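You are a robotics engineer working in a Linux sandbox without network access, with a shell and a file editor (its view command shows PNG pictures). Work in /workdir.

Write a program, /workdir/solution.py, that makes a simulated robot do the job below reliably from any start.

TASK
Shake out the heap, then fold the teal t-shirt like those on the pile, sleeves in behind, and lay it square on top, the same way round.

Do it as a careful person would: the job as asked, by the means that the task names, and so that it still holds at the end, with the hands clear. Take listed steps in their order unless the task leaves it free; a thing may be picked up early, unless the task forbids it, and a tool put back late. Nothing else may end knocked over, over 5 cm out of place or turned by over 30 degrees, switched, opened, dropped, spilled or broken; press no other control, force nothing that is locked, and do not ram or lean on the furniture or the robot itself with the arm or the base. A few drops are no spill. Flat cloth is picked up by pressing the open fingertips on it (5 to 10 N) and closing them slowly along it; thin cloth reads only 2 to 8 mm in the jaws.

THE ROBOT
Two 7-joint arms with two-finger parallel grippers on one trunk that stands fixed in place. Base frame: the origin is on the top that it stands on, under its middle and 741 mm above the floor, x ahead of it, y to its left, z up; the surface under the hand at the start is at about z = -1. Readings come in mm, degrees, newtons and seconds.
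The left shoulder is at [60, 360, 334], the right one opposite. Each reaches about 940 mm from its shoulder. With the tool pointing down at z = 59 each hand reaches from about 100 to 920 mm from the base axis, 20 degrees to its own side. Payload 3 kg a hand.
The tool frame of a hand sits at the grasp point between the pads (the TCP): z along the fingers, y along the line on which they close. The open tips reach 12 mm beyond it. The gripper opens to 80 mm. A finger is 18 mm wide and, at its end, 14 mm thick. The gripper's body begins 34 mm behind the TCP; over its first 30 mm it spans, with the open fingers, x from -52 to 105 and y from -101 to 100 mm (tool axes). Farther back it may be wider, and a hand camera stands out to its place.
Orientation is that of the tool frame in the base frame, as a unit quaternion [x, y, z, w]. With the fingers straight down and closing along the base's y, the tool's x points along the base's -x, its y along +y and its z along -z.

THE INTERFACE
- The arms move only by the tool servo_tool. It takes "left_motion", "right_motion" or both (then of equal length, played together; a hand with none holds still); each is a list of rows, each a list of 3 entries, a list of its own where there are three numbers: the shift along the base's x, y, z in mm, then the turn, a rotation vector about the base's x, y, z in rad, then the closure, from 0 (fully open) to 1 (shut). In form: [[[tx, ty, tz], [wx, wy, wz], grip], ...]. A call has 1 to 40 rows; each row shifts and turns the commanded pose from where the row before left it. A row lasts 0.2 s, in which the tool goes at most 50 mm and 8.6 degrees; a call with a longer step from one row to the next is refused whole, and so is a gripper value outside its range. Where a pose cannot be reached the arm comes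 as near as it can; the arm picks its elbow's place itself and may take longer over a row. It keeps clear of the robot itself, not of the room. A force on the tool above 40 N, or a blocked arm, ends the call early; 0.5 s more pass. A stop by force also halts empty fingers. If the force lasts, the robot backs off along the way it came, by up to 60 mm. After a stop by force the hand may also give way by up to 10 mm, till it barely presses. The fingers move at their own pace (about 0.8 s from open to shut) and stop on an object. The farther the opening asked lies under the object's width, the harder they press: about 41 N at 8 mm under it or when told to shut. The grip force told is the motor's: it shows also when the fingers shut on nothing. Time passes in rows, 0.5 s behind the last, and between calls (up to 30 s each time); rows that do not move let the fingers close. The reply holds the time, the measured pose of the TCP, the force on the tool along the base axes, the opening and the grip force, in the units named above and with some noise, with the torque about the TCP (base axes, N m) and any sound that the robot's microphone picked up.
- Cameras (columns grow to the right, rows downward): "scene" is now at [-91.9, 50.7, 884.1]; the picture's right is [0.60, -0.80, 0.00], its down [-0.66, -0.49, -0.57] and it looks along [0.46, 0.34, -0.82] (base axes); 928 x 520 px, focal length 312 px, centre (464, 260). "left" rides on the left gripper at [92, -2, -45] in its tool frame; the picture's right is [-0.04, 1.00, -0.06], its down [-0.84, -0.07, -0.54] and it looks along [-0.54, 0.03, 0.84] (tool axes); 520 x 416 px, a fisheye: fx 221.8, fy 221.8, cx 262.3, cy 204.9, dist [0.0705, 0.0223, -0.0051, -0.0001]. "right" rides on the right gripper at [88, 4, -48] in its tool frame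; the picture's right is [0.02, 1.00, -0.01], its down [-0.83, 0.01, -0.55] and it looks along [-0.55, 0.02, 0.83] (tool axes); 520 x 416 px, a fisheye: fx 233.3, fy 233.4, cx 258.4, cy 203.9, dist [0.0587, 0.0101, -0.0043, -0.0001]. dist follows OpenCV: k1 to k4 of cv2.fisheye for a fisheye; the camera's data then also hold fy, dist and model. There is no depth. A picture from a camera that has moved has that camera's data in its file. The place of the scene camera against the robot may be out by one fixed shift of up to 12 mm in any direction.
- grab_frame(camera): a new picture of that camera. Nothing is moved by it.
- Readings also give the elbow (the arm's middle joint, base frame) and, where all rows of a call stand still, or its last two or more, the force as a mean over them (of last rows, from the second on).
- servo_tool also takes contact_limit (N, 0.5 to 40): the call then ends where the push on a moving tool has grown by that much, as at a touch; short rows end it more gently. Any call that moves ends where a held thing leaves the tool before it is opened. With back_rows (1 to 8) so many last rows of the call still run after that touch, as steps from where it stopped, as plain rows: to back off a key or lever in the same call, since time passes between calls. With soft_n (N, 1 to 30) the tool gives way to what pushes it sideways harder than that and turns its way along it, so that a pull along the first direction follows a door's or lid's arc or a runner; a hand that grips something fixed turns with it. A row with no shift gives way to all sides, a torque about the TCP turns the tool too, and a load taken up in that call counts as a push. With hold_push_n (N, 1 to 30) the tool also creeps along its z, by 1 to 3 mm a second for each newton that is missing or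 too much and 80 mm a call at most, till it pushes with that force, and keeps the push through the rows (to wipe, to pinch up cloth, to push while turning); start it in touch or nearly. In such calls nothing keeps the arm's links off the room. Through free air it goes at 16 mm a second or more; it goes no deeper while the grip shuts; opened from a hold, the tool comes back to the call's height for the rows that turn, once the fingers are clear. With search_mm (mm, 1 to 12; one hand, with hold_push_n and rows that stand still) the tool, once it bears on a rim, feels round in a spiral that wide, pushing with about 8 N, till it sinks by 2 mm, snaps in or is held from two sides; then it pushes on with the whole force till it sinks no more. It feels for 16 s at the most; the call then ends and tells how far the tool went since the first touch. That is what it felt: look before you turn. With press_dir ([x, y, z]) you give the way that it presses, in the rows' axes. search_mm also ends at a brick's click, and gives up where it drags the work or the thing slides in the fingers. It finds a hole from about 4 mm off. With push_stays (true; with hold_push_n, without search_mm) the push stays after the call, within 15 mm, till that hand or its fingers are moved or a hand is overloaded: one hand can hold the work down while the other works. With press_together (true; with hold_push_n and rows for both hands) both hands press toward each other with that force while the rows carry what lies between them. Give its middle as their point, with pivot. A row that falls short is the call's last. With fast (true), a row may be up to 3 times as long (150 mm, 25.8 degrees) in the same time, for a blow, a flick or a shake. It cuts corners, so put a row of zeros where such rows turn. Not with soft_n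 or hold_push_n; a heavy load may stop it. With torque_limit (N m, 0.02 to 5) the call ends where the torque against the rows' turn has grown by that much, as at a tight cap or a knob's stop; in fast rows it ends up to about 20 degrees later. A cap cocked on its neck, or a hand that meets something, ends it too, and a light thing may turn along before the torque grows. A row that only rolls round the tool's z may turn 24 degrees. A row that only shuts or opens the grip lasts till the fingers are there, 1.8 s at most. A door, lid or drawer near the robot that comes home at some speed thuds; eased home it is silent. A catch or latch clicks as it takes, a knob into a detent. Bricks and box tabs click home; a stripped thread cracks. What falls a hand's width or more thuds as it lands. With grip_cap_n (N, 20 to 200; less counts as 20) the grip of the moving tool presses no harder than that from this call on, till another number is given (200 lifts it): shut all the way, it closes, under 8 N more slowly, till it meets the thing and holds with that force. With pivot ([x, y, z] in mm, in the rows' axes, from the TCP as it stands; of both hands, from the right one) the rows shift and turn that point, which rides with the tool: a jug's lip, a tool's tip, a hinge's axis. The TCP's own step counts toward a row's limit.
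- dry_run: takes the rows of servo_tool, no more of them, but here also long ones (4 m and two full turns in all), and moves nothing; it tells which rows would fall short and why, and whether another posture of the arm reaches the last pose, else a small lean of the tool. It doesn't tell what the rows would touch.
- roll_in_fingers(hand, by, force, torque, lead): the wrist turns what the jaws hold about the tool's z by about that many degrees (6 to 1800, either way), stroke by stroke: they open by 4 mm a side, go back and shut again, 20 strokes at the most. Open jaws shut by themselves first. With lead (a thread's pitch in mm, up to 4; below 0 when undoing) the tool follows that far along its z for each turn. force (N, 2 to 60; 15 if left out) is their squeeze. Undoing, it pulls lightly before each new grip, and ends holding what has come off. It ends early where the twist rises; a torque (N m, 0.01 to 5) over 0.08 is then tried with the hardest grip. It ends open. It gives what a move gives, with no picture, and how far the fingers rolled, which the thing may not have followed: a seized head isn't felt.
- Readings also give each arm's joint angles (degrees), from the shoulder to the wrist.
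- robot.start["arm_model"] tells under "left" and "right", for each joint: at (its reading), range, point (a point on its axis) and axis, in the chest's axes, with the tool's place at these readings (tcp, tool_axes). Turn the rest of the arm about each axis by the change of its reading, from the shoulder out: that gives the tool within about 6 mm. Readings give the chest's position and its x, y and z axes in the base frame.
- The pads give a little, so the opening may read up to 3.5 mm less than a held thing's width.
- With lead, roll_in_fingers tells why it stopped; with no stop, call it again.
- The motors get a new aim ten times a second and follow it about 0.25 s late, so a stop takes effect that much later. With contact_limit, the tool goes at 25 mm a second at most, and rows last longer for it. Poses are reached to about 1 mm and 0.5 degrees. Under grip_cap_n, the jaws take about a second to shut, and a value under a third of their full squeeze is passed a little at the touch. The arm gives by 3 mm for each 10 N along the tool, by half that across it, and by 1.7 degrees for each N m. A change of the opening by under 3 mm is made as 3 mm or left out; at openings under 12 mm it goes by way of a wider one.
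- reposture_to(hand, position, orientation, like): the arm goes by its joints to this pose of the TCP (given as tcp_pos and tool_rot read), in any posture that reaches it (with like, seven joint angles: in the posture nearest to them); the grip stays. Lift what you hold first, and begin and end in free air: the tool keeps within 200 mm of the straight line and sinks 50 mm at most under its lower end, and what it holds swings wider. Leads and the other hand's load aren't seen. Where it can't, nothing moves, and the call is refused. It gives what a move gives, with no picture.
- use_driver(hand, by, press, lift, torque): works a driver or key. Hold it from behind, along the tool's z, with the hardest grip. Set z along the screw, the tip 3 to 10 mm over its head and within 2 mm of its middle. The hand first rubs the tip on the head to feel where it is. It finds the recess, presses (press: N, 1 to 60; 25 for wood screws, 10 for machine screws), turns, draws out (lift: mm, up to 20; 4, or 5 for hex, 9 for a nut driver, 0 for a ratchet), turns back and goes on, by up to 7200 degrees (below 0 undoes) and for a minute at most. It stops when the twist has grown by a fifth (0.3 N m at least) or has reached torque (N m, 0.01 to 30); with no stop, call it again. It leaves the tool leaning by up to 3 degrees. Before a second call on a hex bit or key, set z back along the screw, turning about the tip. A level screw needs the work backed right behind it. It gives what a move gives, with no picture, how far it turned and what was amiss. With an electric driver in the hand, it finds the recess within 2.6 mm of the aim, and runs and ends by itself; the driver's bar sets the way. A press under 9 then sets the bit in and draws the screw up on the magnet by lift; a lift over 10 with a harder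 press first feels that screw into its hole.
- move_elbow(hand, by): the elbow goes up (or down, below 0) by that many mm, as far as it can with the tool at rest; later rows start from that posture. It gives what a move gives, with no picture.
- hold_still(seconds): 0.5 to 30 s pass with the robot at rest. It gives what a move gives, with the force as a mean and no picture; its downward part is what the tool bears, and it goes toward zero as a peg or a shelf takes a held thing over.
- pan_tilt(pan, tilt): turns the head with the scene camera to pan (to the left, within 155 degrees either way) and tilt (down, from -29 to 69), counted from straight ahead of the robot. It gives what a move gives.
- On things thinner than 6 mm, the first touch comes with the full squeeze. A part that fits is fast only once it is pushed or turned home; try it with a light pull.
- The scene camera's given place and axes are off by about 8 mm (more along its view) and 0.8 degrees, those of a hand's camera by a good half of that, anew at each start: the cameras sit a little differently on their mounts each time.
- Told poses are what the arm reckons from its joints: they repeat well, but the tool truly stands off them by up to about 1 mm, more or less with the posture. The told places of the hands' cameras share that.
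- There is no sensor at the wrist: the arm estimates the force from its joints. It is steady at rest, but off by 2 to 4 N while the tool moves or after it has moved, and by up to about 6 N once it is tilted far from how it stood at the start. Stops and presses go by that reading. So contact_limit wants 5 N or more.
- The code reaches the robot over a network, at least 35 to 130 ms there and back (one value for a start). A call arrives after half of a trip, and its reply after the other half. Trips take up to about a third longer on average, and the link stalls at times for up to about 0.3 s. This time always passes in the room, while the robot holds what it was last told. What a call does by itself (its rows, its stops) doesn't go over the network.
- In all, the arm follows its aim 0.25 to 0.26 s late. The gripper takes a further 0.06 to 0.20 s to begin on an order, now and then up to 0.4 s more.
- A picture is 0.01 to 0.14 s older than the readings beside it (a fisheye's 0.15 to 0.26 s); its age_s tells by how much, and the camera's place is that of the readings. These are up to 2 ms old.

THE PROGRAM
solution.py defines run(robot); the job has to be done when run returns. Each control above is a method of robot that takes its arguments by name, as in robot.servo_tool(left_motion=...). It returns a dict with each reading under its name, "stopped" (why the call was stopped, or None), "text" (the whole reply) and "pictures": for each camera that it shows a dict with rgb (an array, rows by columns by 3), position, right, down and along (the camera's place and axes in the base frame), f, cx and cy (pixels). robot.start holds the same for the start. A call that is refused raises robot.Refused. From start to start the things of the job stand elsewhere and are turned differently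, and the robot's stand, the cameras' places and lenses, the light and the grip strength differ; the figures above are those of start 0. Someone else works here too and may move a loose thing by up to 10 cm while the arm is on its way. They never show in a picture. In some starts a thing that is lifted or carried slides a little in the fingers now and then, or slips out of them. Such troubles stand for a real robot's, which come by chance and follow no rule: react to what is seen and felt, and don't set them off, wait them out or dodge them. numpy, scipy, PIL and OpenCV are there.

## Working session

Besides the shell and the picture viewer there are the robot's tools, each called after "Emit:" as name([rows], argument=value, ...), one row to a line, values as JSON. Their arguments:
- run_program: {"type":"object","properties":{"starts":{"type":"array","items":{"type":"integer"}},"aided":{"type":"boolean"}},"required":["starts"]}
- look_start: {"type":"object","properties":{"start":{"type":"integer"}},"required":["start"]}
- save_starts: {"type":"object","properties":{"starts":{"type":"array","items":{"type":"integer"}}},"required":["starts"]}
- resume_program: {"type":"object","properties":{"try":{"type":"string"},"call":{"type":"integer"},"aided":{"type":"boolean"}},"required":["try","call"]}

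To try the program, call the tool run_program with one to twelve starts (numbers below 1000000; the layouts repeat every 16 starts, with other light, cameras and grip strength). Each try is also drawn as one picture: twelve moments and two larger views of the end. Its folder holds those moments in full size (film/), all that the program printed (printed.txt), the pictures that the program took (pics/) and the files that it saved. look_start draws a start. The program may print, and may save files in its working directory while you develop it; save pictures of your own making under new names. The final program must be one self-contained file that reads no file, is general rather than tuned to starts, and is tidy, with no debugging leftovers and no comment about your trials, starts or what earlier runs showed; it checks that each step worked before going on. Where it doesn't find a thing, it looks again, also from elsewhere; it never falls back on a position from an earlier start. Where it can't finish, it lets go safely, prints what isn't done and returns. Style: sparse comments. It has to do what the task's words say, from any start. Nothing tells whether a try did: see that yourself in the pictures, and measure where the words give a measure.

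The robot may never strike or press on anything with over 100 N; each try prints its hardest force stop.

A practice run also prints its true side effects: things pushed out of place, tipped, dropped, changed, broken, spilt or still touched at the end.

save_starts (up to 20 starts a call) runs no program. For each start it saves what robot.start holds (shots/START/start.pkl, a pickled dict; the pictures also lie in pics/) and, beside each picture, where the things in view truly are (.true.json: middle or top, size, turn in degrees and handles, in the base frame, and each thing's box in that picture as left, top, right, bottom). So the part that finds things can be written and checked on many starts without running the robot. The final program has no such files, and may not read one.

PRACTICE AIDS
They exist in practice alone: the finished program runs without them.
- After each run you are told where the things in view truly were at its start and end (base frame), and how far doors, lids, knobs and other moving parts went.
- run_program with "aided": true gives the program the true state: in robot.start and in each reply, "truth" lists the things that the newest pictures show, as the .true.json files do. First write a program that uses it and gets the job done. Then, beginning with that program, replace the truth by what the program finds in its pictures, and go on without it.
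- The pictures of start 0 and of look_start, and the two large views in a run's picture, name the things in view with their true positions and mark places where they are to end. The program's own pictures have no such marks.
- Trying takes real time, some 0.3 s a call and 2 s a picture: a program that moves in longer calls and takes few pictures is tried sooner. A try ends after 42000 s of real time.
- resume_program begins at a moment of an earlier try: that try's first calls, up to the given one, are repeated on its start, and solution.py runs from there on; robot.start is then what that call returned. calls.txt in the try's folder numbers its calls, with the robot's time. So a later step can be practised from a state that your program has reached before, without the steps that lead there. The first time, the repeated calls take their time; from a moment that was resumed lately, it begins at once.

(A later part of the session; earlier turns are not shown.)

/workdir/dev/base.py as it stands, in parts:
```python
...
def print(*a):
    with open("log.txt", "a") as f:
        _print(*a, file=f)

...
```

View /tmp/a.png

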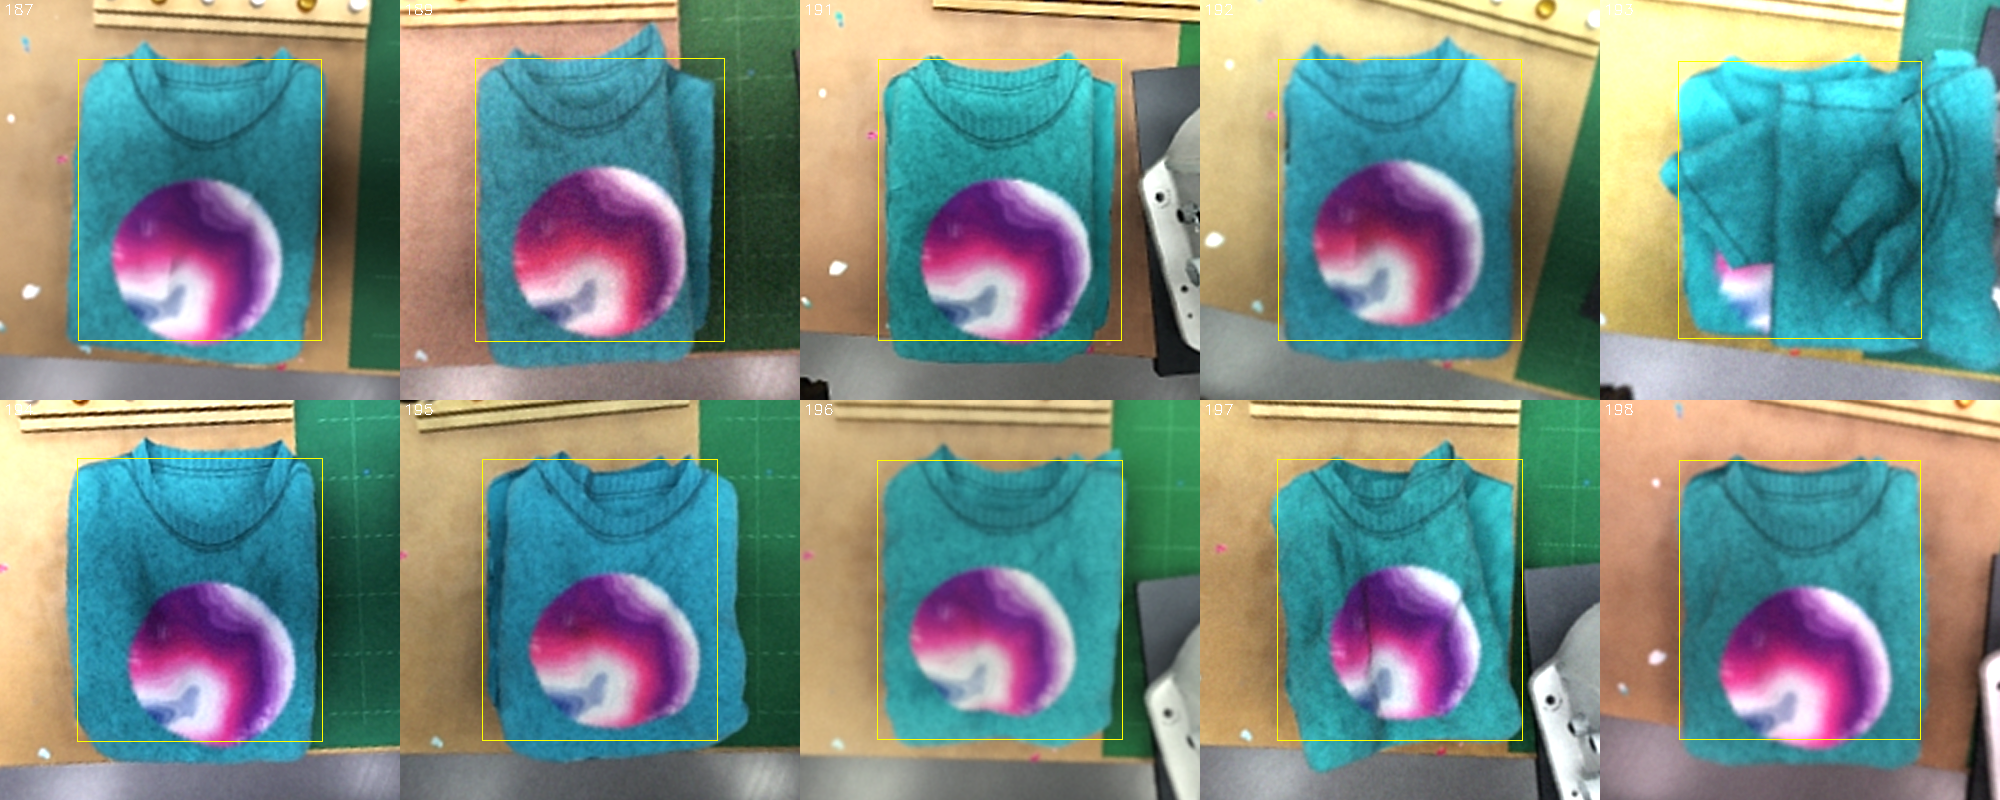

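```bash
cd /workdir && cat > dev/sq.py <<'E'
import cv2,numpy as np,glob,sys,re
ims=[]; w=int(sys.argv[3]); c=int(sys.argv[2])
for r in sys.argv[1].split(','):
    fs=sorted(glob.glob(f'/workdir/runs/{r}/dbg_*_shirt.png')+glob.glob(f'/workdir/runs/{r}/dbg_*_halved.png'),key=lambda f:int(re.search(r'dbg_(\d+)',f)[1]))
    for f in fs[int(sys.argv[4]):]:
        im=cv2.resize(cv2.imread(f),(w,w),interpolation=cv2.INTER_AREA); im=np.clip(im*np.clip(170/np.percentile(im[...,1],90),1,2.5),0,255).astype('u1')
        cv2.putText(im,r[-3:]+':'+re.search(r'dbg_(\d+)',f)[1],(3,12),0,.42,(255,255,255)); ims.append(im)
while len(ims)%c: ims.append(ims[0]*0)
cv2.imwrite('/tmp/a.png',np.vstack([np.hstack(ims[i:i+c]) for i in range(0,len(ims),c)]))
E
python3 dev/sq.py 093_start191,093_start193,093_start195,093_start197 11 178 3; grep -A3 "SETBACK an arm" runs/093_start193/log.txt | head -0; python3 - <<'E'
import re
for s in (193,195,197):
    print(s,end=': ')
    n=0
    for l in open(f'/workdir/runs/093_start{s}/log.txt'):
        if l.startswith('work'): print('|',end='')
        if l.startswith('corners'): print('C',end='')
        if l.startswith('pink'): print(' p'+l.split()[1],end='')
        if l.startswith('collar'): print(' slv'+re.sub(r'\.\d| |\n','',l[l.rindex('['):])+'N'*l.count('None'),end='')
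        if l.startswith('SETBACK'): print(' !'+l[12:22],end='')
    print()
E
```

```text
193: |C| slv[242,217] !cloth slip !folded shi||C| slv[158,218]NN p2.5 !rm fell sh|C|C|C|C| slv[233,250]NN p2.7 !rm fell sh|C|C| !rm fell sh| !rm fell sh
195: |C| slv[242,229] !ed Traceba||C| p0.0 slv[128,175]NN p0.0 slv[192,184] !collar and|C|C|C|C| p0.0 slv[178,160]NN p0.0 slv[175,175]NN !collar and|C|C|C| p0.0 slv[158,149]NN p0.0 slv[153,144]NN !collar and|C|C| slv[246,233]
197: |C| slv[223,238] !cloth slip !first side|C|C|C|C| p1.8 slv[132,82]NN p2.4 slv[143,85]NN !collar and|C| slv[216,219]NN p26.8 slv[155,196] p25.7 slv[144,196] !collar and|C|C|C|C|C|C !hem did no|C|C|C| slv[216,205]NN p0.0 slv[220,166]
```

View /tmp/a.png

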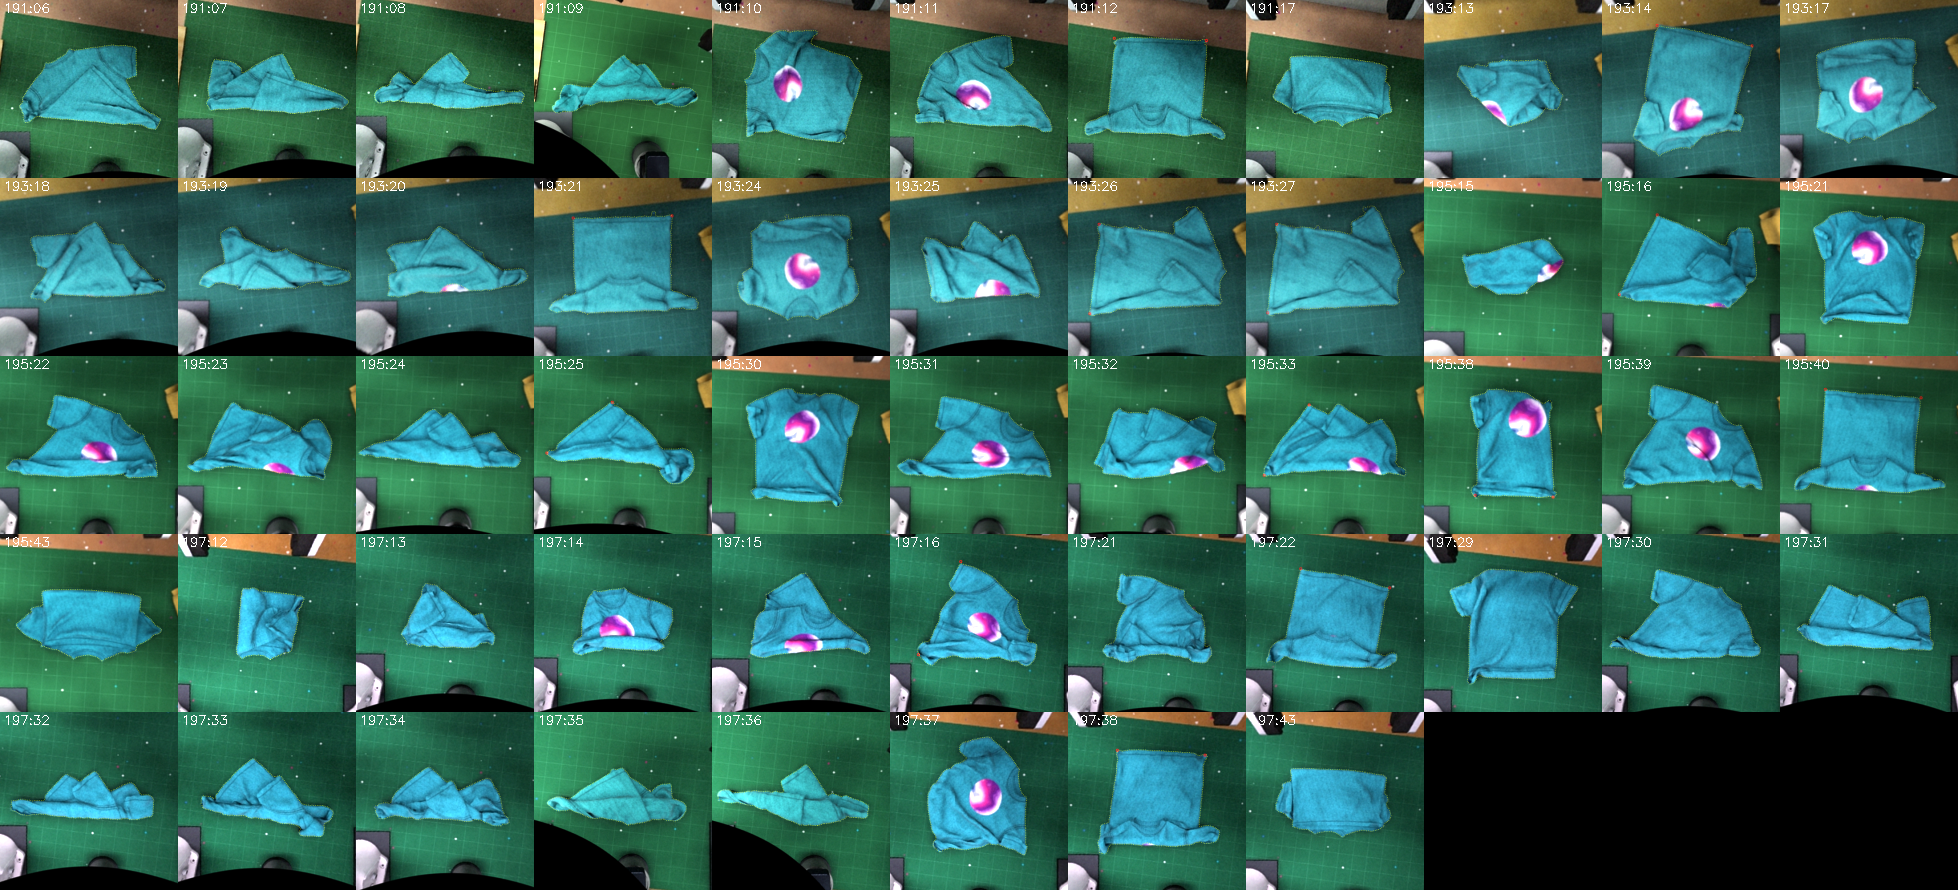

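```bash
cd /workdir && wc -l src/*.py && cat src/c_job.py
```

```text
  283 src/a_vision.py
  134 src/b_arms.py
  729 src/c_job.py
 1146 total


# ---------------------------------------------------------------- the job

LEDGE = 122.0  # bare table between the mat and the wall
SHIRT_LENGTH = 405.0  # hem to collar
JAWS = 44.0  # opening for a pinch
LOOKOUT = np.array([350.0, 50.0])  # between the arms


class Job:
    def __init__(self, robot):
        self.robot, self.arms = robot, Arms(robot)
        self.table = 0.0
        self.wall = None
        self.laid, self.tried = [], []  # pairs of corners
        self.doubted = []

    # ---- poses and looks

    def pose(self, hand, xy, height, yaw, pitch=0.0, gap=None):
        xy, out = np.asarray(xy, float), bearing(hand, xy)
        extra = least_lean(hand, xy, height) - pitch * np.cos(np.radians(yaw - out))
        return np.r_[xy, self.table + height], tilt(max(extra, 0), out + 180) * tool(yaw, pitch), gap

    def room(self, pose):
        """How far the hand stays from the wall."""
        if self.wall is None:
            return np.inf
        return -self.wall.local((pose[0] + pose[1].apply(HULL))[:, :2])[:, 0].max()

    def off_wall(self, pose, least):
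        short = least - self.room(pose)
        if short > 0: note("off_wall", least, short)  # DBG
        return (pose[0] - np.r_[short * self.wall.axes[0], 0], *pose[1:]) if short > 0 else pose

    def route(self, hand, goal):
        """Poses to a goal in the air, curving round the arm's own base."""
        start = self.arms.shifted(hand)
        a, b = (bearing(hand, p[0]) for p in (start, goal))
        base = np.r_[SHOULDER[hand], 0]
        (p, r), (q, s) = ((spin(-t).apply(e[0] - base), spin(-t) * e[1]) for t, e in ((a, start), (b, goal)))
        mid = -45 if hand == "left" else 45  # middle of the wrist's range
        u, v = (mid + wrap(heading(e.apply([0, 1, 0])) - 90 - mid) for e in (r, s))
        r, s = spin(-u) * r, spin(-v) * s
        way = []
        for k in np.linspace(0, 1, 7)[1:-1]:
            swing = spin(a + k * (b - a))
            lean = Rot.from_rotvec(k * (s * r.inv()).as_rotvec()) * r
            way.append((base + swing.apply(p + k * (q - p)), swing * spin(u + k * (v - u)) * lean, goal[2]))
        return [self.off_wall(pose, min(self.room(start), self.room(goal), 50)) for pose in way] + [goal]

    def travel(self, hand, goal):
        arms = self.arms
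        if length(goal[0] - arms.place(hand)) > 5 or (goal[1] * arms.turn(hand).inv()).magnitude() > 0.05:
            arms.straighten(hand, 80)
            arms.go({hand: self.route(hand, goal)})

    def park(self, hand):
        out = 12 if hand == "left" else -15
        self.travel(hand, self.pose(hand, SHOULDER[hand] + 300 * unit(out), 330, out))
        self.arms.straighten(hand)

    def look(self, hand, xy, height, yaw=0.0, pitch=22.0):
        """A picture with that hand's camera over a place."""
        turn = tool(yaw, pitch)
        tcp = np.r_[xy, height] - turn.apply([90, 0, -46])
        self.travel(hand, self.off_wall(self.pose(hand, tcp[:2], tcp[2], yaw, pitch, 80), 25))
        self.arms.straighten(hand)
        return self.arms.picture(hand)

    def overview(self, height=4.0):
        self.park("left")
        return Plan(self.look("right", LOOKOUT, 430), self.table + height, (400, 100), 560)

    def shirt_in(self, plan, near, within):
        for mask in plan.cloths:
            if length(plan.xy[mask].mean(0) - near) < within:
                return mask
        raise Rumpled("the shirt is not where it was")

    def survey(self):
        """Finds the mat, its height and the wall behind it."""
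        self.robot.pan_tilt(pan=6, tilt=52)
        self.park("left")
        for aside in (0, 150, 300):
            pic = self.look("right", LOOKOUT - (0, aside), 430)
            plan = Plan(pic, self.table, (400, 100), 560)
            if find_mat(plan) is not None:
                break
        else:
            raise Setback("the mat was not found")
        clear = ndimage.distance_transform_edt(closed(plan.mat, 20)) * RES
        spot = plan.xy.reshape(-1, 2)[np.argmax(np.minimum(clear, 150) - 0.1 * length(plan.xy - (380, 0)))]
        self.feel_table(spot)
        rim = find_mat(Plan(pic, self.table, (400, 100), 560), 0)
        angle, offset = straight_edge(rim[(rim[:, 0] > 380) & (np.abs(rim[:, 1] - 80) < 330)], 0, 25)
        self.wall = Frame((offset + LEDGE) * unit(angle), angle)
        self.mat = cv2.convexHull(rim.astype(np.float32))
        note("survey", self.table, "wall", angle, offset)  # DBG
        dbg.show("survey", plan, [self.wall.world(-LEDGE, y) for y in range(-300, 400, 50)])  # DBG

    def choose_place(self, plan):
        """A work place between the arms, clear of what else lies on the mat."""
        inside = (plan.xy[..., 0] > 260) & (plan.xy[..., 1] < 0) & (self.wall.local(plan.xy)[..., 0] < -LEDGE - 20)
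        free = closed(opened(np.any([plan.mat, plan.teal] + plan.cloths, 0), 10), 20)
        things = plan.xy[opened(inside & ~free, 25)]
        self.work = Frame((500, np.clip(things[:, 1].max(initial=-400) + 275, 35, 140)), 0.4 * self.wall.angle)
        note("work", self.work.origin)  # DBG

    def feel_table(self, xy):
        yaw = bearing("right", xy)
        self.arms.go({"right": [self.pose("right", xy, h, yaw, gap=JAWS) for h in (150, 31)]})
        if not self.arms.go({"right": [self.pose("right", xy, -14, yaw)]}, step=1.2, contact_limit=7):
            raise Setback("the table was not felt")
        self.table = self.arms.place("right")[2] - 12
        self.arms.go({"right": [self.pose("right", xy, 160, yaw)]})

    def over_pile(self, shift=0.0):
        yaw = bearing("left", self.pile.origin)
        return self.look("left", self.pile.origin + shift * unit(yaw - 90), 330, yaw, 28)

    def pile_level(self):
        """A picture from above the pile and, with a second one, its height over the mat."""
        pics = [self.over_pile(110), self.over_pile()]
        plan = Plan(pics[1], self.table, self.pile.origin, 330)
        mat = plan.xy[ndimage.binary_erosion(closed(plan.mat, 15), iterations=4)]
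        if len(mat) > 2000:
            error = level_of(pics, mat, self.table + np.arange(-16, 17)) - self.table
            pics = [dict(pic, position=np.subtract(pic["position"], (0, 0, error))) for pic in pics]
            note("error", error)  # DBG
        along, across = np.mgrid[-90:40:2, -65:65:2].reshape(2, -1)
        return pics[1], level_of(pics, self.pile.world(along, across), self.table + np.arange(10, 150)) - self.table

    def measure_pile(self):
        for out in (90, 65, 120, 40):
            xy = SHOULDER["left"] + 270 * unit(out)
            found = find_pile(Plan(self.look("left", xy, 400, out, 28), self.table + 25, xy, 400))
            if found:
                self.pile = found[0]
                pic, self.pile_top = self.pile_level()
                if self.locate_pile(pic):
                    return
        raise Setback("the pile was not found")

    def locate_pile(self, pic):
        plan = Plan(pic, self.table + self.pile_top - 12, self.pile.origin, 260)
        found = find_pile(plan)
        if found:
            self.pile, self.long, self.wide = found
            self.side = np.sign(self.pile.local(SHOULDER["left"])[1])
            self.art = self.pile.local(find_print(Plan(pic, self.table + self.pile_top, self.pile.origin, 200))[0])
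            note("pile", self.art, self.pile.origin, self.pile.angle, self.long, self.wide, self.pile_top)  # DBG
        dbg.show("pile", plan)  # DBG
        return found is not None

    def find_shirt(self):
        """The shirt's outline, seen from straight above, and its hem; None for what is not found."""
        def others(plan):
            middles = [plan.xy[mask].mean(0) for mask in plan.cloths]
            return [m for m in middles if length(m - self.pile.origin) > 130 and self.wall.local(m)[0] < 0]

        plan = self.overview()
        self.choose_place(plan)
        middles = others(plan)
        if not middles or length(middles[0] - LOOKOUT) > 110:
            self.park("right")
            for xy in middles[:1] + [SHOULDER["left"] + 330 * unit(a) for a in (0, -50, 45)]:
                for _ in range(3):
                    pic = self.look("left", xy, 330, np.clip(bearing("left", xy), -30, 60), 16)
                    plan = Plan(pic, self.table + 4, xy, 420)
                    middles = others(plan)
                    if not middles or length(middles[0] - xy) < 45:
                        break
                    xy = middles[0]
                if middles:
                    break
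            else:
                return None, None
        outline = plan.outline(self.shirt_in(plan, middles[0], 1))
        dbg.show("shirt", plan, find_hem(outline, plan.sewn(outline)) or [])  # DBG
        return outline, find_hem(outline, plan.sewn(outline))

    # ---- taking hold

    def grip_pose(self, hand, xy, wanted):
        """The pose nearest to a wanted yaw in which both fingertips just bear on the cloth."""
        out, need = bearing(hand, xy), least_lean(hand, xy, 15)
        options = []
        for yaw in wanted + np.arange(-180, 180, 5):
            off = abs(wrap(yaw - out))
            least = need / max(np.cos(np.radians(off)), 0.05)
            for pitch in (max(least, 0), -22):
                c, s = unit(abs(pitch))
                pose = (np.r_[xy, self.table + 12 * c + 9 * s + 3], tool(yaw, pitch), JAWS)
                if off <= 100 and least <= pitch <= 40 and self.room(pose) > 10 and stretch(hand, pose) < 712:
                    options.append((abs(wrap(yaw - wanted)) + 0.5 * abs(pitch) + 3 * max(pitch - 22, 0), pose))
        if not options:
            raise Setback("the cloth lies where no hand can take it")
        return min(options, key=lambda option: option[0])[1]

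    def pinch(self, grips, above=70.0, creep=(0, 0)):
        """grips: hand -> (pose, heading into the cloth or None). The inner finger stays put."""
        for hand in sorted(grips, reverse=True):
            self.travel(hand, self.hover(hand, grips[hand][0], above))
        for missed in range(3):
            ways = {}
            for hand, ((p, turn, gap), inward) in grips.items():
                axis = np.r_[turn.apply([0, 1, 0])[:2], 0]
                slide = axis * (0 if inward is None else np.round(axis[:2] @ unit(inward))) * (gap / 2 - 2)
                low = p + missed * np.r_[creep, -1.2]
                ways[hand] = [(low + (0, 0, z), turn, gap) for z in (30, 12, 6, 2, 0)]
                ways[hand] += [(low + k * slide + (0, 0, 0.6 * k), turn, gap * (1 - k))
                               for k in (*np.linspace(0, 1, 7)[1:], 1)]
            self.arms.go(ways)
            grips = {h: g for h, g in grips.items() if not self.arms.holds(h)}
            if not grips:
                return
        raise Setback("the fingers closed on nothing")

    def hover(self, hand, pose, above):
        p, turn, gap = pose
        out = bearing(hand, p)
        have = np.degrees(np.arcsin(-turn.apply([0, 0, 1])[:2] @ unit(out)))
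        extra = max(least_lean(hand, p[:2], p[2] + above) - have, 0)
        return p + (0, 0, above), tilt(extra, out + 180) * turn, gap

    def rise(self, *hands, by=100.0):
        self.arms.go({h: [self.hover(h, self.arms.shifted(h), by)] for h in hands})

    def let_go(self):
        """Lets what is held down on the mat, opens the hands and lifts them clear."""
        arms = self.arms
        held = [h for h in HANDS if arms.holds(h)]
        with suppress(Setback, self.robot.Refused):
            if len(held) == 1 and (arms.place(held[0])[2] > 160 or depth_in(self.mat, [arms.place(held[0])[:2]]) < 0):
                self.open_clear(other(held[0]))
                self.park(other(held[0]))
                self.trail(held[0], 480)
            elif held:
                arms.go({h: [self.hover(h, arms.shifted(h), min(60 - arms.place(h)[2], 0))] for h in held})
        for hand in HANDS:
            with suppress(Setback, self.robot.Refused):
                self.open_clear(hand)

    def open_clear(self, hand):
        self.arms.go({hand: [self.arms.shifted(hand, gap=60)]})
        self.rise(hand, by=max(220 - self.arms.place(hand)[2], 0))

    # ---- spreading out

    def abreast(self, frame, half, *stops, yaw=0.0, gap=None):
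        """Ways for both hands side by side; stops are (along, height, pitch)."""
        return {h: [self.pose(h, frame.world(a, s * half), z, frame.angle - s * yaw, pitch, gap)
                    for a, z, pitch in stops] for h, s in zip(HANDS, (1, -1))}

    def span(self):
        return length((self.arms.place("left") - self.arms.place("right"))[:2]) / 2

    def farthest(self, frame, half, pitch):
        poses = self.abreast(frame, half, (0, 60, pitch))
        return min(self.room(way[0]) for way in poses.values()) - 14

    def nearest(self, frame, half, radius):
        along = np.arange(-350.0, 0)
        reach = [length(frame.world(along, s * half + 0 * along) - SHOULDER[h]) for h, s in zip(HANDS, (1, -1))]
        return along[np.argmax(np.min(reach, 0) > radius)]

    def draw_taut(self, height):
        """Parts the hands until the pull stops them twice at the same width."""
        reached = 0
        for _ in range(5):
            self.arms.go(self.abreast(self.work, 270, (-110, height, 0)), step=5, contact_limit=5)
            before, reached = reached, self.span()
            note("taut", reached)  # DBG
            if abs(reached - before) < 8:
                break
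            self.arms.go(self.abreast(self.work, reached - 16, (-110, height, 0)))
        return reached - 5

    def hang(self, height, least, spread):
        """Lifts the cloth between the hands over the work place, draws it taut and shakes it."""
        arms = self.arms
        self.rise(*HANDS, by=170)
        arms.go(self.abreast(self.work, max(self.span(), least), (-110, height, 0)))
        for hand in HANDS:
            arms.straighten(hand)
        half = self.draw_taut(height) if spread else self.span()
        beats = [(-110, height + z, 0) for z in (0, 70, 70, 0, 0, 70, 70, 0, 0)]
        arms.go(self.abreast(self.work, half - 2, *beats), step=140, fast=True)
        return half

    def trail(self, hand, height):
        """Carries the held cloth at that height to the work place and draws it out across it."""
        self.rise(hand, by=height - self.arms.place(hand)[2])
        side = 1 if hand == "left" else -1
        stops = [(self.work.world(-130, 70 + side * across), min(z, height))
                 for across, z in ((130, height), (130, 330), (-110, 90), (-170, 35))]
        way = [self.pose(hand, xy, z, bearing(hand, xy)) for xy, z in stops]
        self.travel(hand, way[0])
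        self.arms.go({hand: way[1:]})

    def bring(self, hand, height):
        self.trail(hand, height)
        self.laid, self.tried = [], []
        self.arms.go({hand: [self.arms.shifted(hand, gap=46)]})
< truncated lines 312-464 >
...nset, turn in zip(HANDS, (left, right), insets, (180, 0))})
        here, aside = work.local(body.origin)
        half, way, collar = max(self.span(), 134), 1, None
        if dbg.var("full", 0): aside = 999  # DBG
        if abs(wrap(body.angle - work.angle - 180)) < 30 and abs(aside) < 90:
            depth = min(body.local(outline)[np.abs(body.local(outline)[:, 1]) < 80, 0].max() - 35, 280)
            foot = max(here + 8 - 0.85 * depth, self.nearest(work, half, 195))
            self.draw(half, [(here - 22, 40)], aside)
            self.draw(half, [(foot - 20, depth), (foot - 15, 300)])
            fold, collar, sleeve = self.lay_out(half, foot - 20, 300, 1)
        for _ in range(2):
            if collar is not None and sleeve > 172:
                break
            half = self.hang(450, 125, False)
            way = -1 if self.print_shows(work, -110, 450) else 1
            if dbg.var("full", 0) == 2: way = -1  # DBG
            first = self.nearest(work, half, 195) if way > 0 else min(self.farthest(work, half, -20), 100)
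            self.draw(half, [(first, 450), (first, 410), (first + 40 * way, 370), (first + 80 * way, 320)])
            fold, collar, sleeve = self.lay_out(half, first + 80 * way, 320, way)
        if collar is None or sleeve <= 172:
            self.shake_out()
            self.tried = 2 * self.laid
            raise Setback("the collar and sleeves did not lie flat")
        end = collar + way * (2 * self.long - SHIRT_LENGTH + 37)
        stops = [(end + way * min(a, way * (fold - end) + 30), z, 0)
                 for a, z in ((165, 170), (130, 155), (95, 135), (60, 105), (30, 70), (0, 28))]
        arms.go(self.abreast(work, half, *stops, yaw=85))
        arms.go({h: [arms.shifted(h, gap=36)] for h in HANDS})
        # The hands close in before they rise, or the hem would stay stretched over the fingers.
        legs = [self.abreast(work, half - inward, (end - way * a, z, 0), yaw=85)
                for a, inward, z in ((20, 0, 28), (40, 0, 32), (40, 25, 40), (40, 25, 110))]
        arms.go({h: [leg[h][0] for leg in legs] for h in HANDS})
        arms.go({h: [arms.shifted(h, gap=80)] for h in HANDS})
        self.shirt = Frame(work.world(fold, 0), work.angle + 90 + 90 * way)

    def folded_outline(self, height):
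        plan = self.overview(height)
        dbg.show({8: "halved", 10: "side", 12: "packet"}[height], plan)  # DBG
        return plan.outline(self.shirt_in(plan, self.shirt.world(100, 0), 200))

    def fold_first_side(self):
        """Measures the halved shirt and folds in the side that the pile has toward the arm."""
        outline, angle = self.folded_outline(8), self.shirt.angle
        back = outline[(outline - outline.mean(0)) @ unit(angle) < 0]
        facing, offset = straight_edge(back, angle + 180, 20)
        frame = Frame(offset * unit(facing), facing - 180)
        along, across = frame.local(outline).T
        band = across[(along > 12) & (along < 35)]
        frame = Frame(frame.world(0, (band.min() + band.max()) / 2), frame.angle)
        neck, _ = find_neck(frame.local(outline))
        if abs(neck[0] - self.long) > 32 or np.ptp(band) < 290:
            note("halved", neck, np.ptp(band))  # DBG
            raise Rumpled("the shirt did not lie flat")
        self.shirt = Frame(frame.world(0, 0.67 * neck[1]), frame.angle)
        local = self.shirt.local(outline)
        cuff = local[np.argmax(local @ (0.3, self.side))]
        note("halved", frame.origin, frame.angle, "neck", neck, self.long, "body", np.ptp(band), cuff)  # DBG
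        self.waist = neck[0] / 2
        arms, side, inward = self.arms, self.side, self.shirt.angle - 90 * self.side
        hand = "left" if unit(inward)[1] < 0 else "right"
        along, reach = cuff[0] - 23, abs(cuff[1])
        crease = self.wide / 2 - dbg.var("near", 14) + 0.25 * max(225 - reach, 0)
        self.lay_over(hand, wrap(self.shirt.angle, 180), (along, side * (reach - 28)),
                      (along - 5, side * (2 * crease + 38 - reach)), 32)
        if arms.gap(hand) < 2.4:  # one layer of a sleeve has slack in it
            along, out = self.seen_beside(hand, -50, 20)
            slack = out[(along > 15) & (along < 70)].max(initial=0) - crease - 12
            note("jaws", crease + slack + 12)  # DBG
            arms.go({hand: [arms.shifted(hand, np.r_[np.clip(2 * slack, 8, 64) * unit(inward), 0])]}, step=15)
        arms.go({hand: [arms.shifted(hand, gap=32)]})
        sweep = np.r_[35 * unit(inward), 0]
        arms.go({hand: [arms.shifted(hand, by) for by in (sweep / 2, sweep, sweep + (0, 0, 90))]})
        arms.go({hand: [arms.shifted(hand, gap=80)]})

    def lay_over(self, hand, yaw, start, end, height):
        """Pinches a cuff and carries it over the shirt in an arc."""
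        frame, side = self.shirt, np.sign(start[1])
        self.park(other(hand))
        p, turn, gap = self.grip_pose(hand, frame.world(*start), wrap(yaw, 180) + 15 * side)
        turn = turn * spin(yaw - wrap(yaw, 180))
        self.pinch({hand: ((p, turn, gap), frame.angle - 90 * side)}, above=100)
        start = frame.local(self.arms.place(hand)[:2])
        self.arms.go({hand: [self.pose(hand, frame.world(*(start + k * (end - start))),
                                       16 + k * (height - 16) + 85 * np.sin(np.pi * k), yaw + side * (15 - 27 * k))
                             for k in np.linspace(0.1, 1, 10)]})

    def seen_beside(self, hand, along, height):
        """The shirt's points, along it and out to its first side, as the free hand sees them."""
        frame, free = self.shirt, other(hand)
        xy = frame.world(along, frame.local(self.arms.place(hand)[:2])[1]) + (0, 230 if free == "left" else -230)
        plan = Plan(self.look(free, xy, 400), self.table + height, frame.world(self.waist, 0), 300)
        dbg.show("packet", plan)  # DBG
        self.park(free)
        parts = blobs(opened(plan.teal, 10), 1500)
        if not parts:
            raise Rumpled("the shirt was not seen")
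        return (frame.local(plan.xy[np.any(parts, 0)]) * (1, self.side)).T

    def fold_second_side(self):
        """Lays the second cuff by the first fold and, pinning it with one finger, takes both."""
        arms, frame, side = self.arms, self.shirt, self.side
        self.park("right")
        if not self.locate_pile(self.pile_level()[0]):
            self.measure_pile()
        along, across = frame.local(self.folded_outline(10)).T
        out = side * across
        crease = np.median(out[(out > 0) & (along > 60) & (along < 160)])
        line = np.clip(along[np.argmax(0.3 * along - out)] - 12, self.waist - 5, self.waist + 14)
        reach = -np.mean(out[(out < 0) & (np.abs(along - line) < 6)])
        note("crease", crease, np.array([line, reach]))  # DBG
        if not (50 < crease < 115 and 165 < reach < 295):
            raise Rumpled("the first side did not fold over")
        pin = side * (crease - dbg.var("pin", 77))
        self.lay_over("left", frame.angle, (line, -side * (reach - dbg.var("bite", 8))), (self.waist, pin), 60)

        def pinning(height, lean, gap):
            turn = tilt(lean, frame.angle - 90 * side) * tool(frame.angle)
            tip = np.r_[frame.world(self.waist, pin), self.table + height]
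            return tip - turn.apply([0, -side * gap / 2, 12]), turn, gap

        arms.go({"left": [pinning(h, -18, 0) for h in (36, 24, 18, 15)]})
        arms.go({"left": [pinning(15, -18, gap) for gap in np.linspace(12, 80, 9)]
                 + [pinning(13, lean, 80) for lean in (-12, -6, 0, 4, 7)]})
        p, turn, _ = pinning(13, 7, 80)
        arms.go({"left": [(p + (0, 0, 3 * k), turn, 80 * (1 - k)) for k in (*np.linspace(0, 1, 10), 1)]})
        dbg.FRAME[:] = frame.world(self.waist, 0), frame.angle  # DBG
        _, out = self.seen_beside("left", self.waist, 12)
        note("packet", 2 * self.waist, crease - out.min())  # DBG
        if not 50 < -out.min(initial=0) < 135:
            raise Rumpled("the second side did not fold over")

    # ---- stacking

    def on_pile(self, along, out, height, lean, gap=None):
        """A pose over the pile; out counts away from the arm, which the fingers lean toward."""
        xy = self.pile.world(along, -self.side * out)
        turn = tilt(lean, self.pile.angle + 90 * self.side) * tool(self.pile.angle)
        return np.r_[xy, self.table + self.pile_top + height], turn, gap

    def stack(self):
        """Raises the folded shirt by the held edge and turns it over onto the pile."""
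        arms = self.arms
        if not arms.holds("left"):
            raise Rumpled("the folded shirt is not in the fingers")
        dbg.FRAME[:] = self.pile.origin, self.pile.angle  # DBG
        inward = self.shirt.angle - 90 * self.side
        p, turn, _ = arms.shifted("left")
        arms.go({"left": [(p + np.r_[by * unit(inward), up], tilt(-lean, inward) * turn, None)
                          for by, up, lean in ((2, 28, 4), (14, 63, 12), (36, 98, 19), (58, 123, 22), (90, 335, 22))]})
        self.lay_on_pile()

    def lay_on_pile(self):
        """Sets the hanging edge on the pile's near side and tips the held edge over to the far side."""
        def way(*stops):
            return {"left": [self.on_pile(dbg.var("skew", 0.07) * out - 2, out, z, lean) for out, z, lean in stops]}

        arms = self.arms
        self.travel("left", self.hover("left", self.on_pile(0, 110, 320, 0), 0))
        arms.go({"left": [self.hover("left", self.on_pile(0, 90, 260, 0), 0)]})
        arms.go(way((4, 230, 35), (-26, 210, 45), (-56, 190, 55), (-81, 170, 60)))
        arms.state = self.robot.hold_still(seconds=0.8)
        arms.go(way((-81, 142, 60), (-81, 125, 60), (-68, 117, 60), (-46, 112, 60), (-21, 102, 58),
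                    (6, 85, 52), (23, 66, 45)))
        arms.go({"left": [arms.shifted("left", gap=40)]})
        dbg.truth(arms.state)  # DBG
        arms.go(way((135, 150, 45)), step=149, fast=True)  # a slow finger would drag the edge along

    def inspect(self):
        """How the top shirt's print lies off the pile's, how much of it shows, and the overhang."""
        pic, top = self.pile_level()
        plan = Plan(pic, self.table + self.pile_top + 5, self.pile.origin, 260)
        dbg.pile("top", self, plan)  # DBG
        local = self.pile.local(plan.outline(self.shirt_in(plan, self.pile.origin, 130)))
        overhang = np.max(np.abs(local) - (self.long / 2, self.wide / 2))
        if top < self.pile_top + 8:
            if overhang < 35:
                raise Rumpled("the shirt is not on the pile")
            top = self.pile_top + 15
        middle, shown = find_print(Plan(pic, self.table + top, self.pile.origin, 200))
        along, across = self.pile.local(middle) - self.art
        note("print", along, -self.side * across, "shown", float(100 * shown), "over", overhang, "top", top - self.pile_top)  # DBG
        return along, -self.side * across, shown, overhang

    def lean_at(self, out):
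        return max(12, least_lean("left", self.pile.world(0, -self.side * out), 70) - 3)

    def pinch_top(self, out, least=0.0):
        """Pinches the shirt on top of the pile; gives the lean of the fingers."""
        lean = max(self.lean_at(out), least)
        self.travel("left", self.hover("left", self.on_pile(-8, out, 25, lean, JAWS), 70))
        for z in (24, 19, 15):
            stops = [(z + up, JAWS) for up in (25, 12, 0)] + [(z + k / 5, JAWS * (1 - k / 5)) for k in (1, 2, 3, 4, 5, 5)]
            self.arms.go({"left": [self.on_pile(-8, out, height, lean, gap) for height, gap in stops]})
            if self.arms.gap("left") > 4:  # more than the uppermost layer
                break
        if not self.arms.holds("left"):
            raise Setback("the fingers closed on nothing")
        return lean

    def draw_top(self, start, by):
        """Pinches the top shirt and draws it that far away from the arm."""
        arms, way = self.arms, np.sign(by)
        lean = self.pinch_top(start, self.lean_at(start + by))

        def at(out, z):
            return self.on_pile(-8, start + out, z, lean)

        arms.go({"left": [at(k * by, z) for k, z in ((0.1, 39), (0.35, 47), (0.65, 45), (0.9, 37), (1, 31))]})
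        arms.go({"left": [arms.shifted("left", gap=40)]})
        arms.go({"left": [self.hover("left", at(by + way * d, z), 0) for d, z in ((20, 33), (40, 37), (40, 90))]})

    def pat(self):
        """Pats the top shirt flat with the open fingers."""
        yaw, top = self.pile.angle - 90 * self.side, self.table + self.pile_top
        way = []
        for out in (55, 0, -50):
            for along in (-40, 0, 40):
                xy = self.pile.world(along, -self.side * out)
                lean = max(least_lean("left", xy, self.pile_top + 60), 0) + 3
                if lean < 48:
                    way += [(np.r_[xy, top + z], tool(yaw, lean), 80) for z in (60, 33, 23, 14, 14, 60)]
        self.travel("left", self.hover("left", way[0], 50))
        self.arms.go({"left": way})
        self.rise("left")

    def square_up(self):
        for limit in (11, 17, 24):
            out = self.inspect()[1] + 3
            if abs(out) < limit:
                return
            if out < 0:
                gain = np.interp(self.lean_at(24), (12, 20), (0.6, 0.76))  # the top rolls on beyond the pull
                self.draw_top(24, gain * min(-out, 72))
            else:
                self.draw_top(out - 20, -0.8 * out)

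    def smooth(self):
        try:
            self.pat()
        except Setback:
            self.let_go()
        along, out, shown, overhang = self.inspect()
        if dbg.once("again"): raise Rumpled("forced")  # DBG
        if max(abs(along), abs(out)) > 30 or overhang > 35 or shown < 0.7:
            if dbg.var("redo", 0) == 0: return note("BAD")  # DBG
            raise Rumpled("the shirt does not lie square on the pile")


def run(robot):
    job = Job(robot)
    steps = [(job.survey, "finding the mat"), (job.measure_pile, "finding the pile"),
             (job.fold_hem, "shaking out and halving the shirt"), (job.fold_first_side, "folding the first side"),
             (job.fold_second_side, "folding the second side"), (job.stack, "laying it on the pile"),
             (job.square_up, "squaring it"), (job.smooth, "smoothing it")]
    at, failed = 0, []
    while at < len(steps) and len(failed) < dbg.var("setbacks", 10):
        try:
            steps[at][0]()
            at += 1
            if dbg.var("stop", 9) == at: return  # DBG
        except (Setback, robot.Refused) as trouble:
            note("SETBACK", trouble, __import__("traceback").format_exc())  # DBG
            print(f"Setback in {steps[at][1]}: {trouble}")
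            job.let_go()
            failed.append(at)
            if isinstance(trouble, Rumpled) or failed[-3:] == [at] * 3:
                at = min(at, 2)
    if at < len(steps):
        print("Not done:", ", ".join(name for _, name in steps[at:]))
    else:
        print("The shirt lies folded on the pile.")
```

```bash
cd /workdir && cat src/b_arms.py
```

```text
# ---------------------------------------------------------------- moving

# Outermost points of gripper, camera and wrist, in the tool frame.
HULL = np.array([(x, y, z) for x in (-30, 30) for y in (-102, 102) for z in (-34, -95)]
                + [(105, y, -55) for y in (-25, 25)] + [(-52, 0, -40), (0, -40, 12), (0, 40, 12)]
                + [(*(48 * unit(a)), -270) for a in range(0, 360, 45)], float)


def spin(degrees):
    return Rot.from_euler("z", degrees, degrees=True)


def tilt(degrees, toward):
    """The turn that swings downward fingers toward a heading."""
    return Rot.from_rotvec(np.r_[unit(toward - 90), 0] * np.radians(degrees))


def tool(yaw, pitch=0.0):
    """Fingers down with the camera behind the heading yaw; pitch lifts the camera."""
    return tilt(pitch, yaw + 180) * spin(yaw) * Rot.from_quat([0, 1, 0, 0])


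def other(hand):
    return "right" if hand == "left" else "left"


def bearing(hand, xy):
    return heading(np.asarray(xy[:2]) - SHOULDER[hand])


def stretch(hand, pose):
    """How far the wrist is from the shoulder."""
    x, y, z = pose[1].inv().apply(np.r_[SHOULDER[hand], 334] - pose[0])
    return np.hypot(np.hypot(x, y) - 88, z + 210)


def least_lean(hand, xy, z):
    """How far the fingers must point back at their own base for the elbow to reach."""
    leans = np.arange(-45.0, 75.0)
    c, s = unit(leans)
    out = length(xy - SHOULDER[hand]) + 210 * s - 88 * c
    tight = leans[np.hypot(np.maximum(out, 0), z + 210 * c + 88 * s - 334) < 240]
    return tight.max() + 1 if len(tight) else -45.0


class Arms:
    """Moves the hands through poses (position, rotation, finger gap or None)."""

    def __init__(self, robot):
        self.robot, self.state = robot, robot.start
        self.asked = {h: robot.start[h + "_finger_gap"] for h in HANDS}

    def place(self, hand):
        return np.array(self.state[hand + "_tcp_pos"], float)

    def turn(self, hand):
        return Rot.from_quat(self.state[hand + "_tool_rot"])

    def gap(self, hand):
        return self.state[hand + "_finger_gap"]

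    def holds(self, hand):
        return self.asked[hand] == 0 and 0.15 < self.gap(hand) < 35

    def shifted(self, hand, by=(0, 0, 0), gap=None):
        return self.place(hand) + by, self.turn(hand), gap

    def picture(self, camera):
        self.state = self.robot.hold_still(seconds=0.5)
        reply = self.robot.grab_frame(camera=camera)
        dbg.truth(reply)  # DBG
        return reply["pictures"][camera]

    def in_rows(self, ways, step):
        """One pose a row for each hand, in step with each other."""
        last = {h: (self.place(h), self.turn(h), self.asked[h]) for h in ways}
        rows = []
        for poses in zip(*ways.values()):
            legs = {h: (p - last[h][0], (r * last[h][1].inv()).as_rotvec(), last[h][2] if g is None else g)
                    for h, (p, r, g) in zip(ways, poses)}
            n = max(int(max(length(d) / step, length(w) / 0.14)) + 1 for d, w, _ in legs.values())
            for _ in range(n):
                last = {h: (last[h][0] + d / n, Rot.from_rotvec(w / n) * last[h][1], g)
                        for h, (d, w, g) in legs.items()}
                rows.append(last)
        return rows

    def go(self, ways, step=45.0, **options):
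        """Returns whether a touch ended the move; raises where it was cut short otherwise."""
        carrying = [h for h, way in ways.items() if self.holds(h) and not any(g for _, _, g in way)]
        rows = self.in_rows(ways, step)
        while rows:
            batch, motion = rows[:40], {}
            for h in ways:
                poses = [self.shifted(h)] + [row[h] for row in batch]
                motion[h + "_motion"] = [
                    [(b[0] - a[0]).tolist(), (b[1] * a[1].inv()).as_rotvec().tolist(),
                     float(np.clip(1 - b[2] / 80, 0, 1))] for a, b in zip(poses, poses[1:])]
            self.state = self.robot.servo_tool(**motion, **options)
            stopped = self.state["stopped"]
            number = re.search(r"row (\d+)", stopped or "")
            done = int(np.clip(int(number[1]), 1, len(batch))) if number else len(batch)
            self.asked.update({h: batch[done - 1][h][2] for h in ways})
            dbg.moved(self, ways, stopped); dbg.inject(self)  # DBG
            if not all(self.holds(h) for h in carrying):
                raise Setback("the cloth slipped out of the fingers")
            if stopped and "left the tool" not in stopped:
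                if "contact_limit" in options and "blocked" not in stopped:
                    return True
                raise Setback(stopped)
            if not stopped and any(length(self.place(h) - batch[-1][h][0]) > 14 for h in ways):
                note(self.state["text"][:300])  # DBG
                raise Setback("an arm fell short of its pose")
            rest = rows[done:] or (rows[-1:] if stopped else [])
            rows = self.in_rows({h: [row[h] for row in rest] for h in ways}, step + 1)
        return False

    def straighten(self, hand, twist=20):
        """Brings a drifted elbow back over the line from the shoulder to the hand."""
        joints = self.state[hand + "_joint angles"]
        if abs(joints[2]) < twist and abs(joints[4]) < twist + 30:
            return
        sign = -1 if hand == "left" else 1
        out = bearing(hand, self.place(hand))
        yaw = heading(-self.turn(hand).apply([1, 0, 0]))
        like = [sign * out, 0, 0, joints[3], 0, 55, sign * wrap(out - yaw)]
        try:
            self.state = self.robot.reposture_to(hand=hand, position=self.place(hand).tolist(), like=like,
                                                 orientation=self.turn(hand).as_quat().tolist())
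        except self.robot.Refused:
            pass
        note("straighten", hand, joints, self.state[hand + "_joint angles"])  # DBG
```

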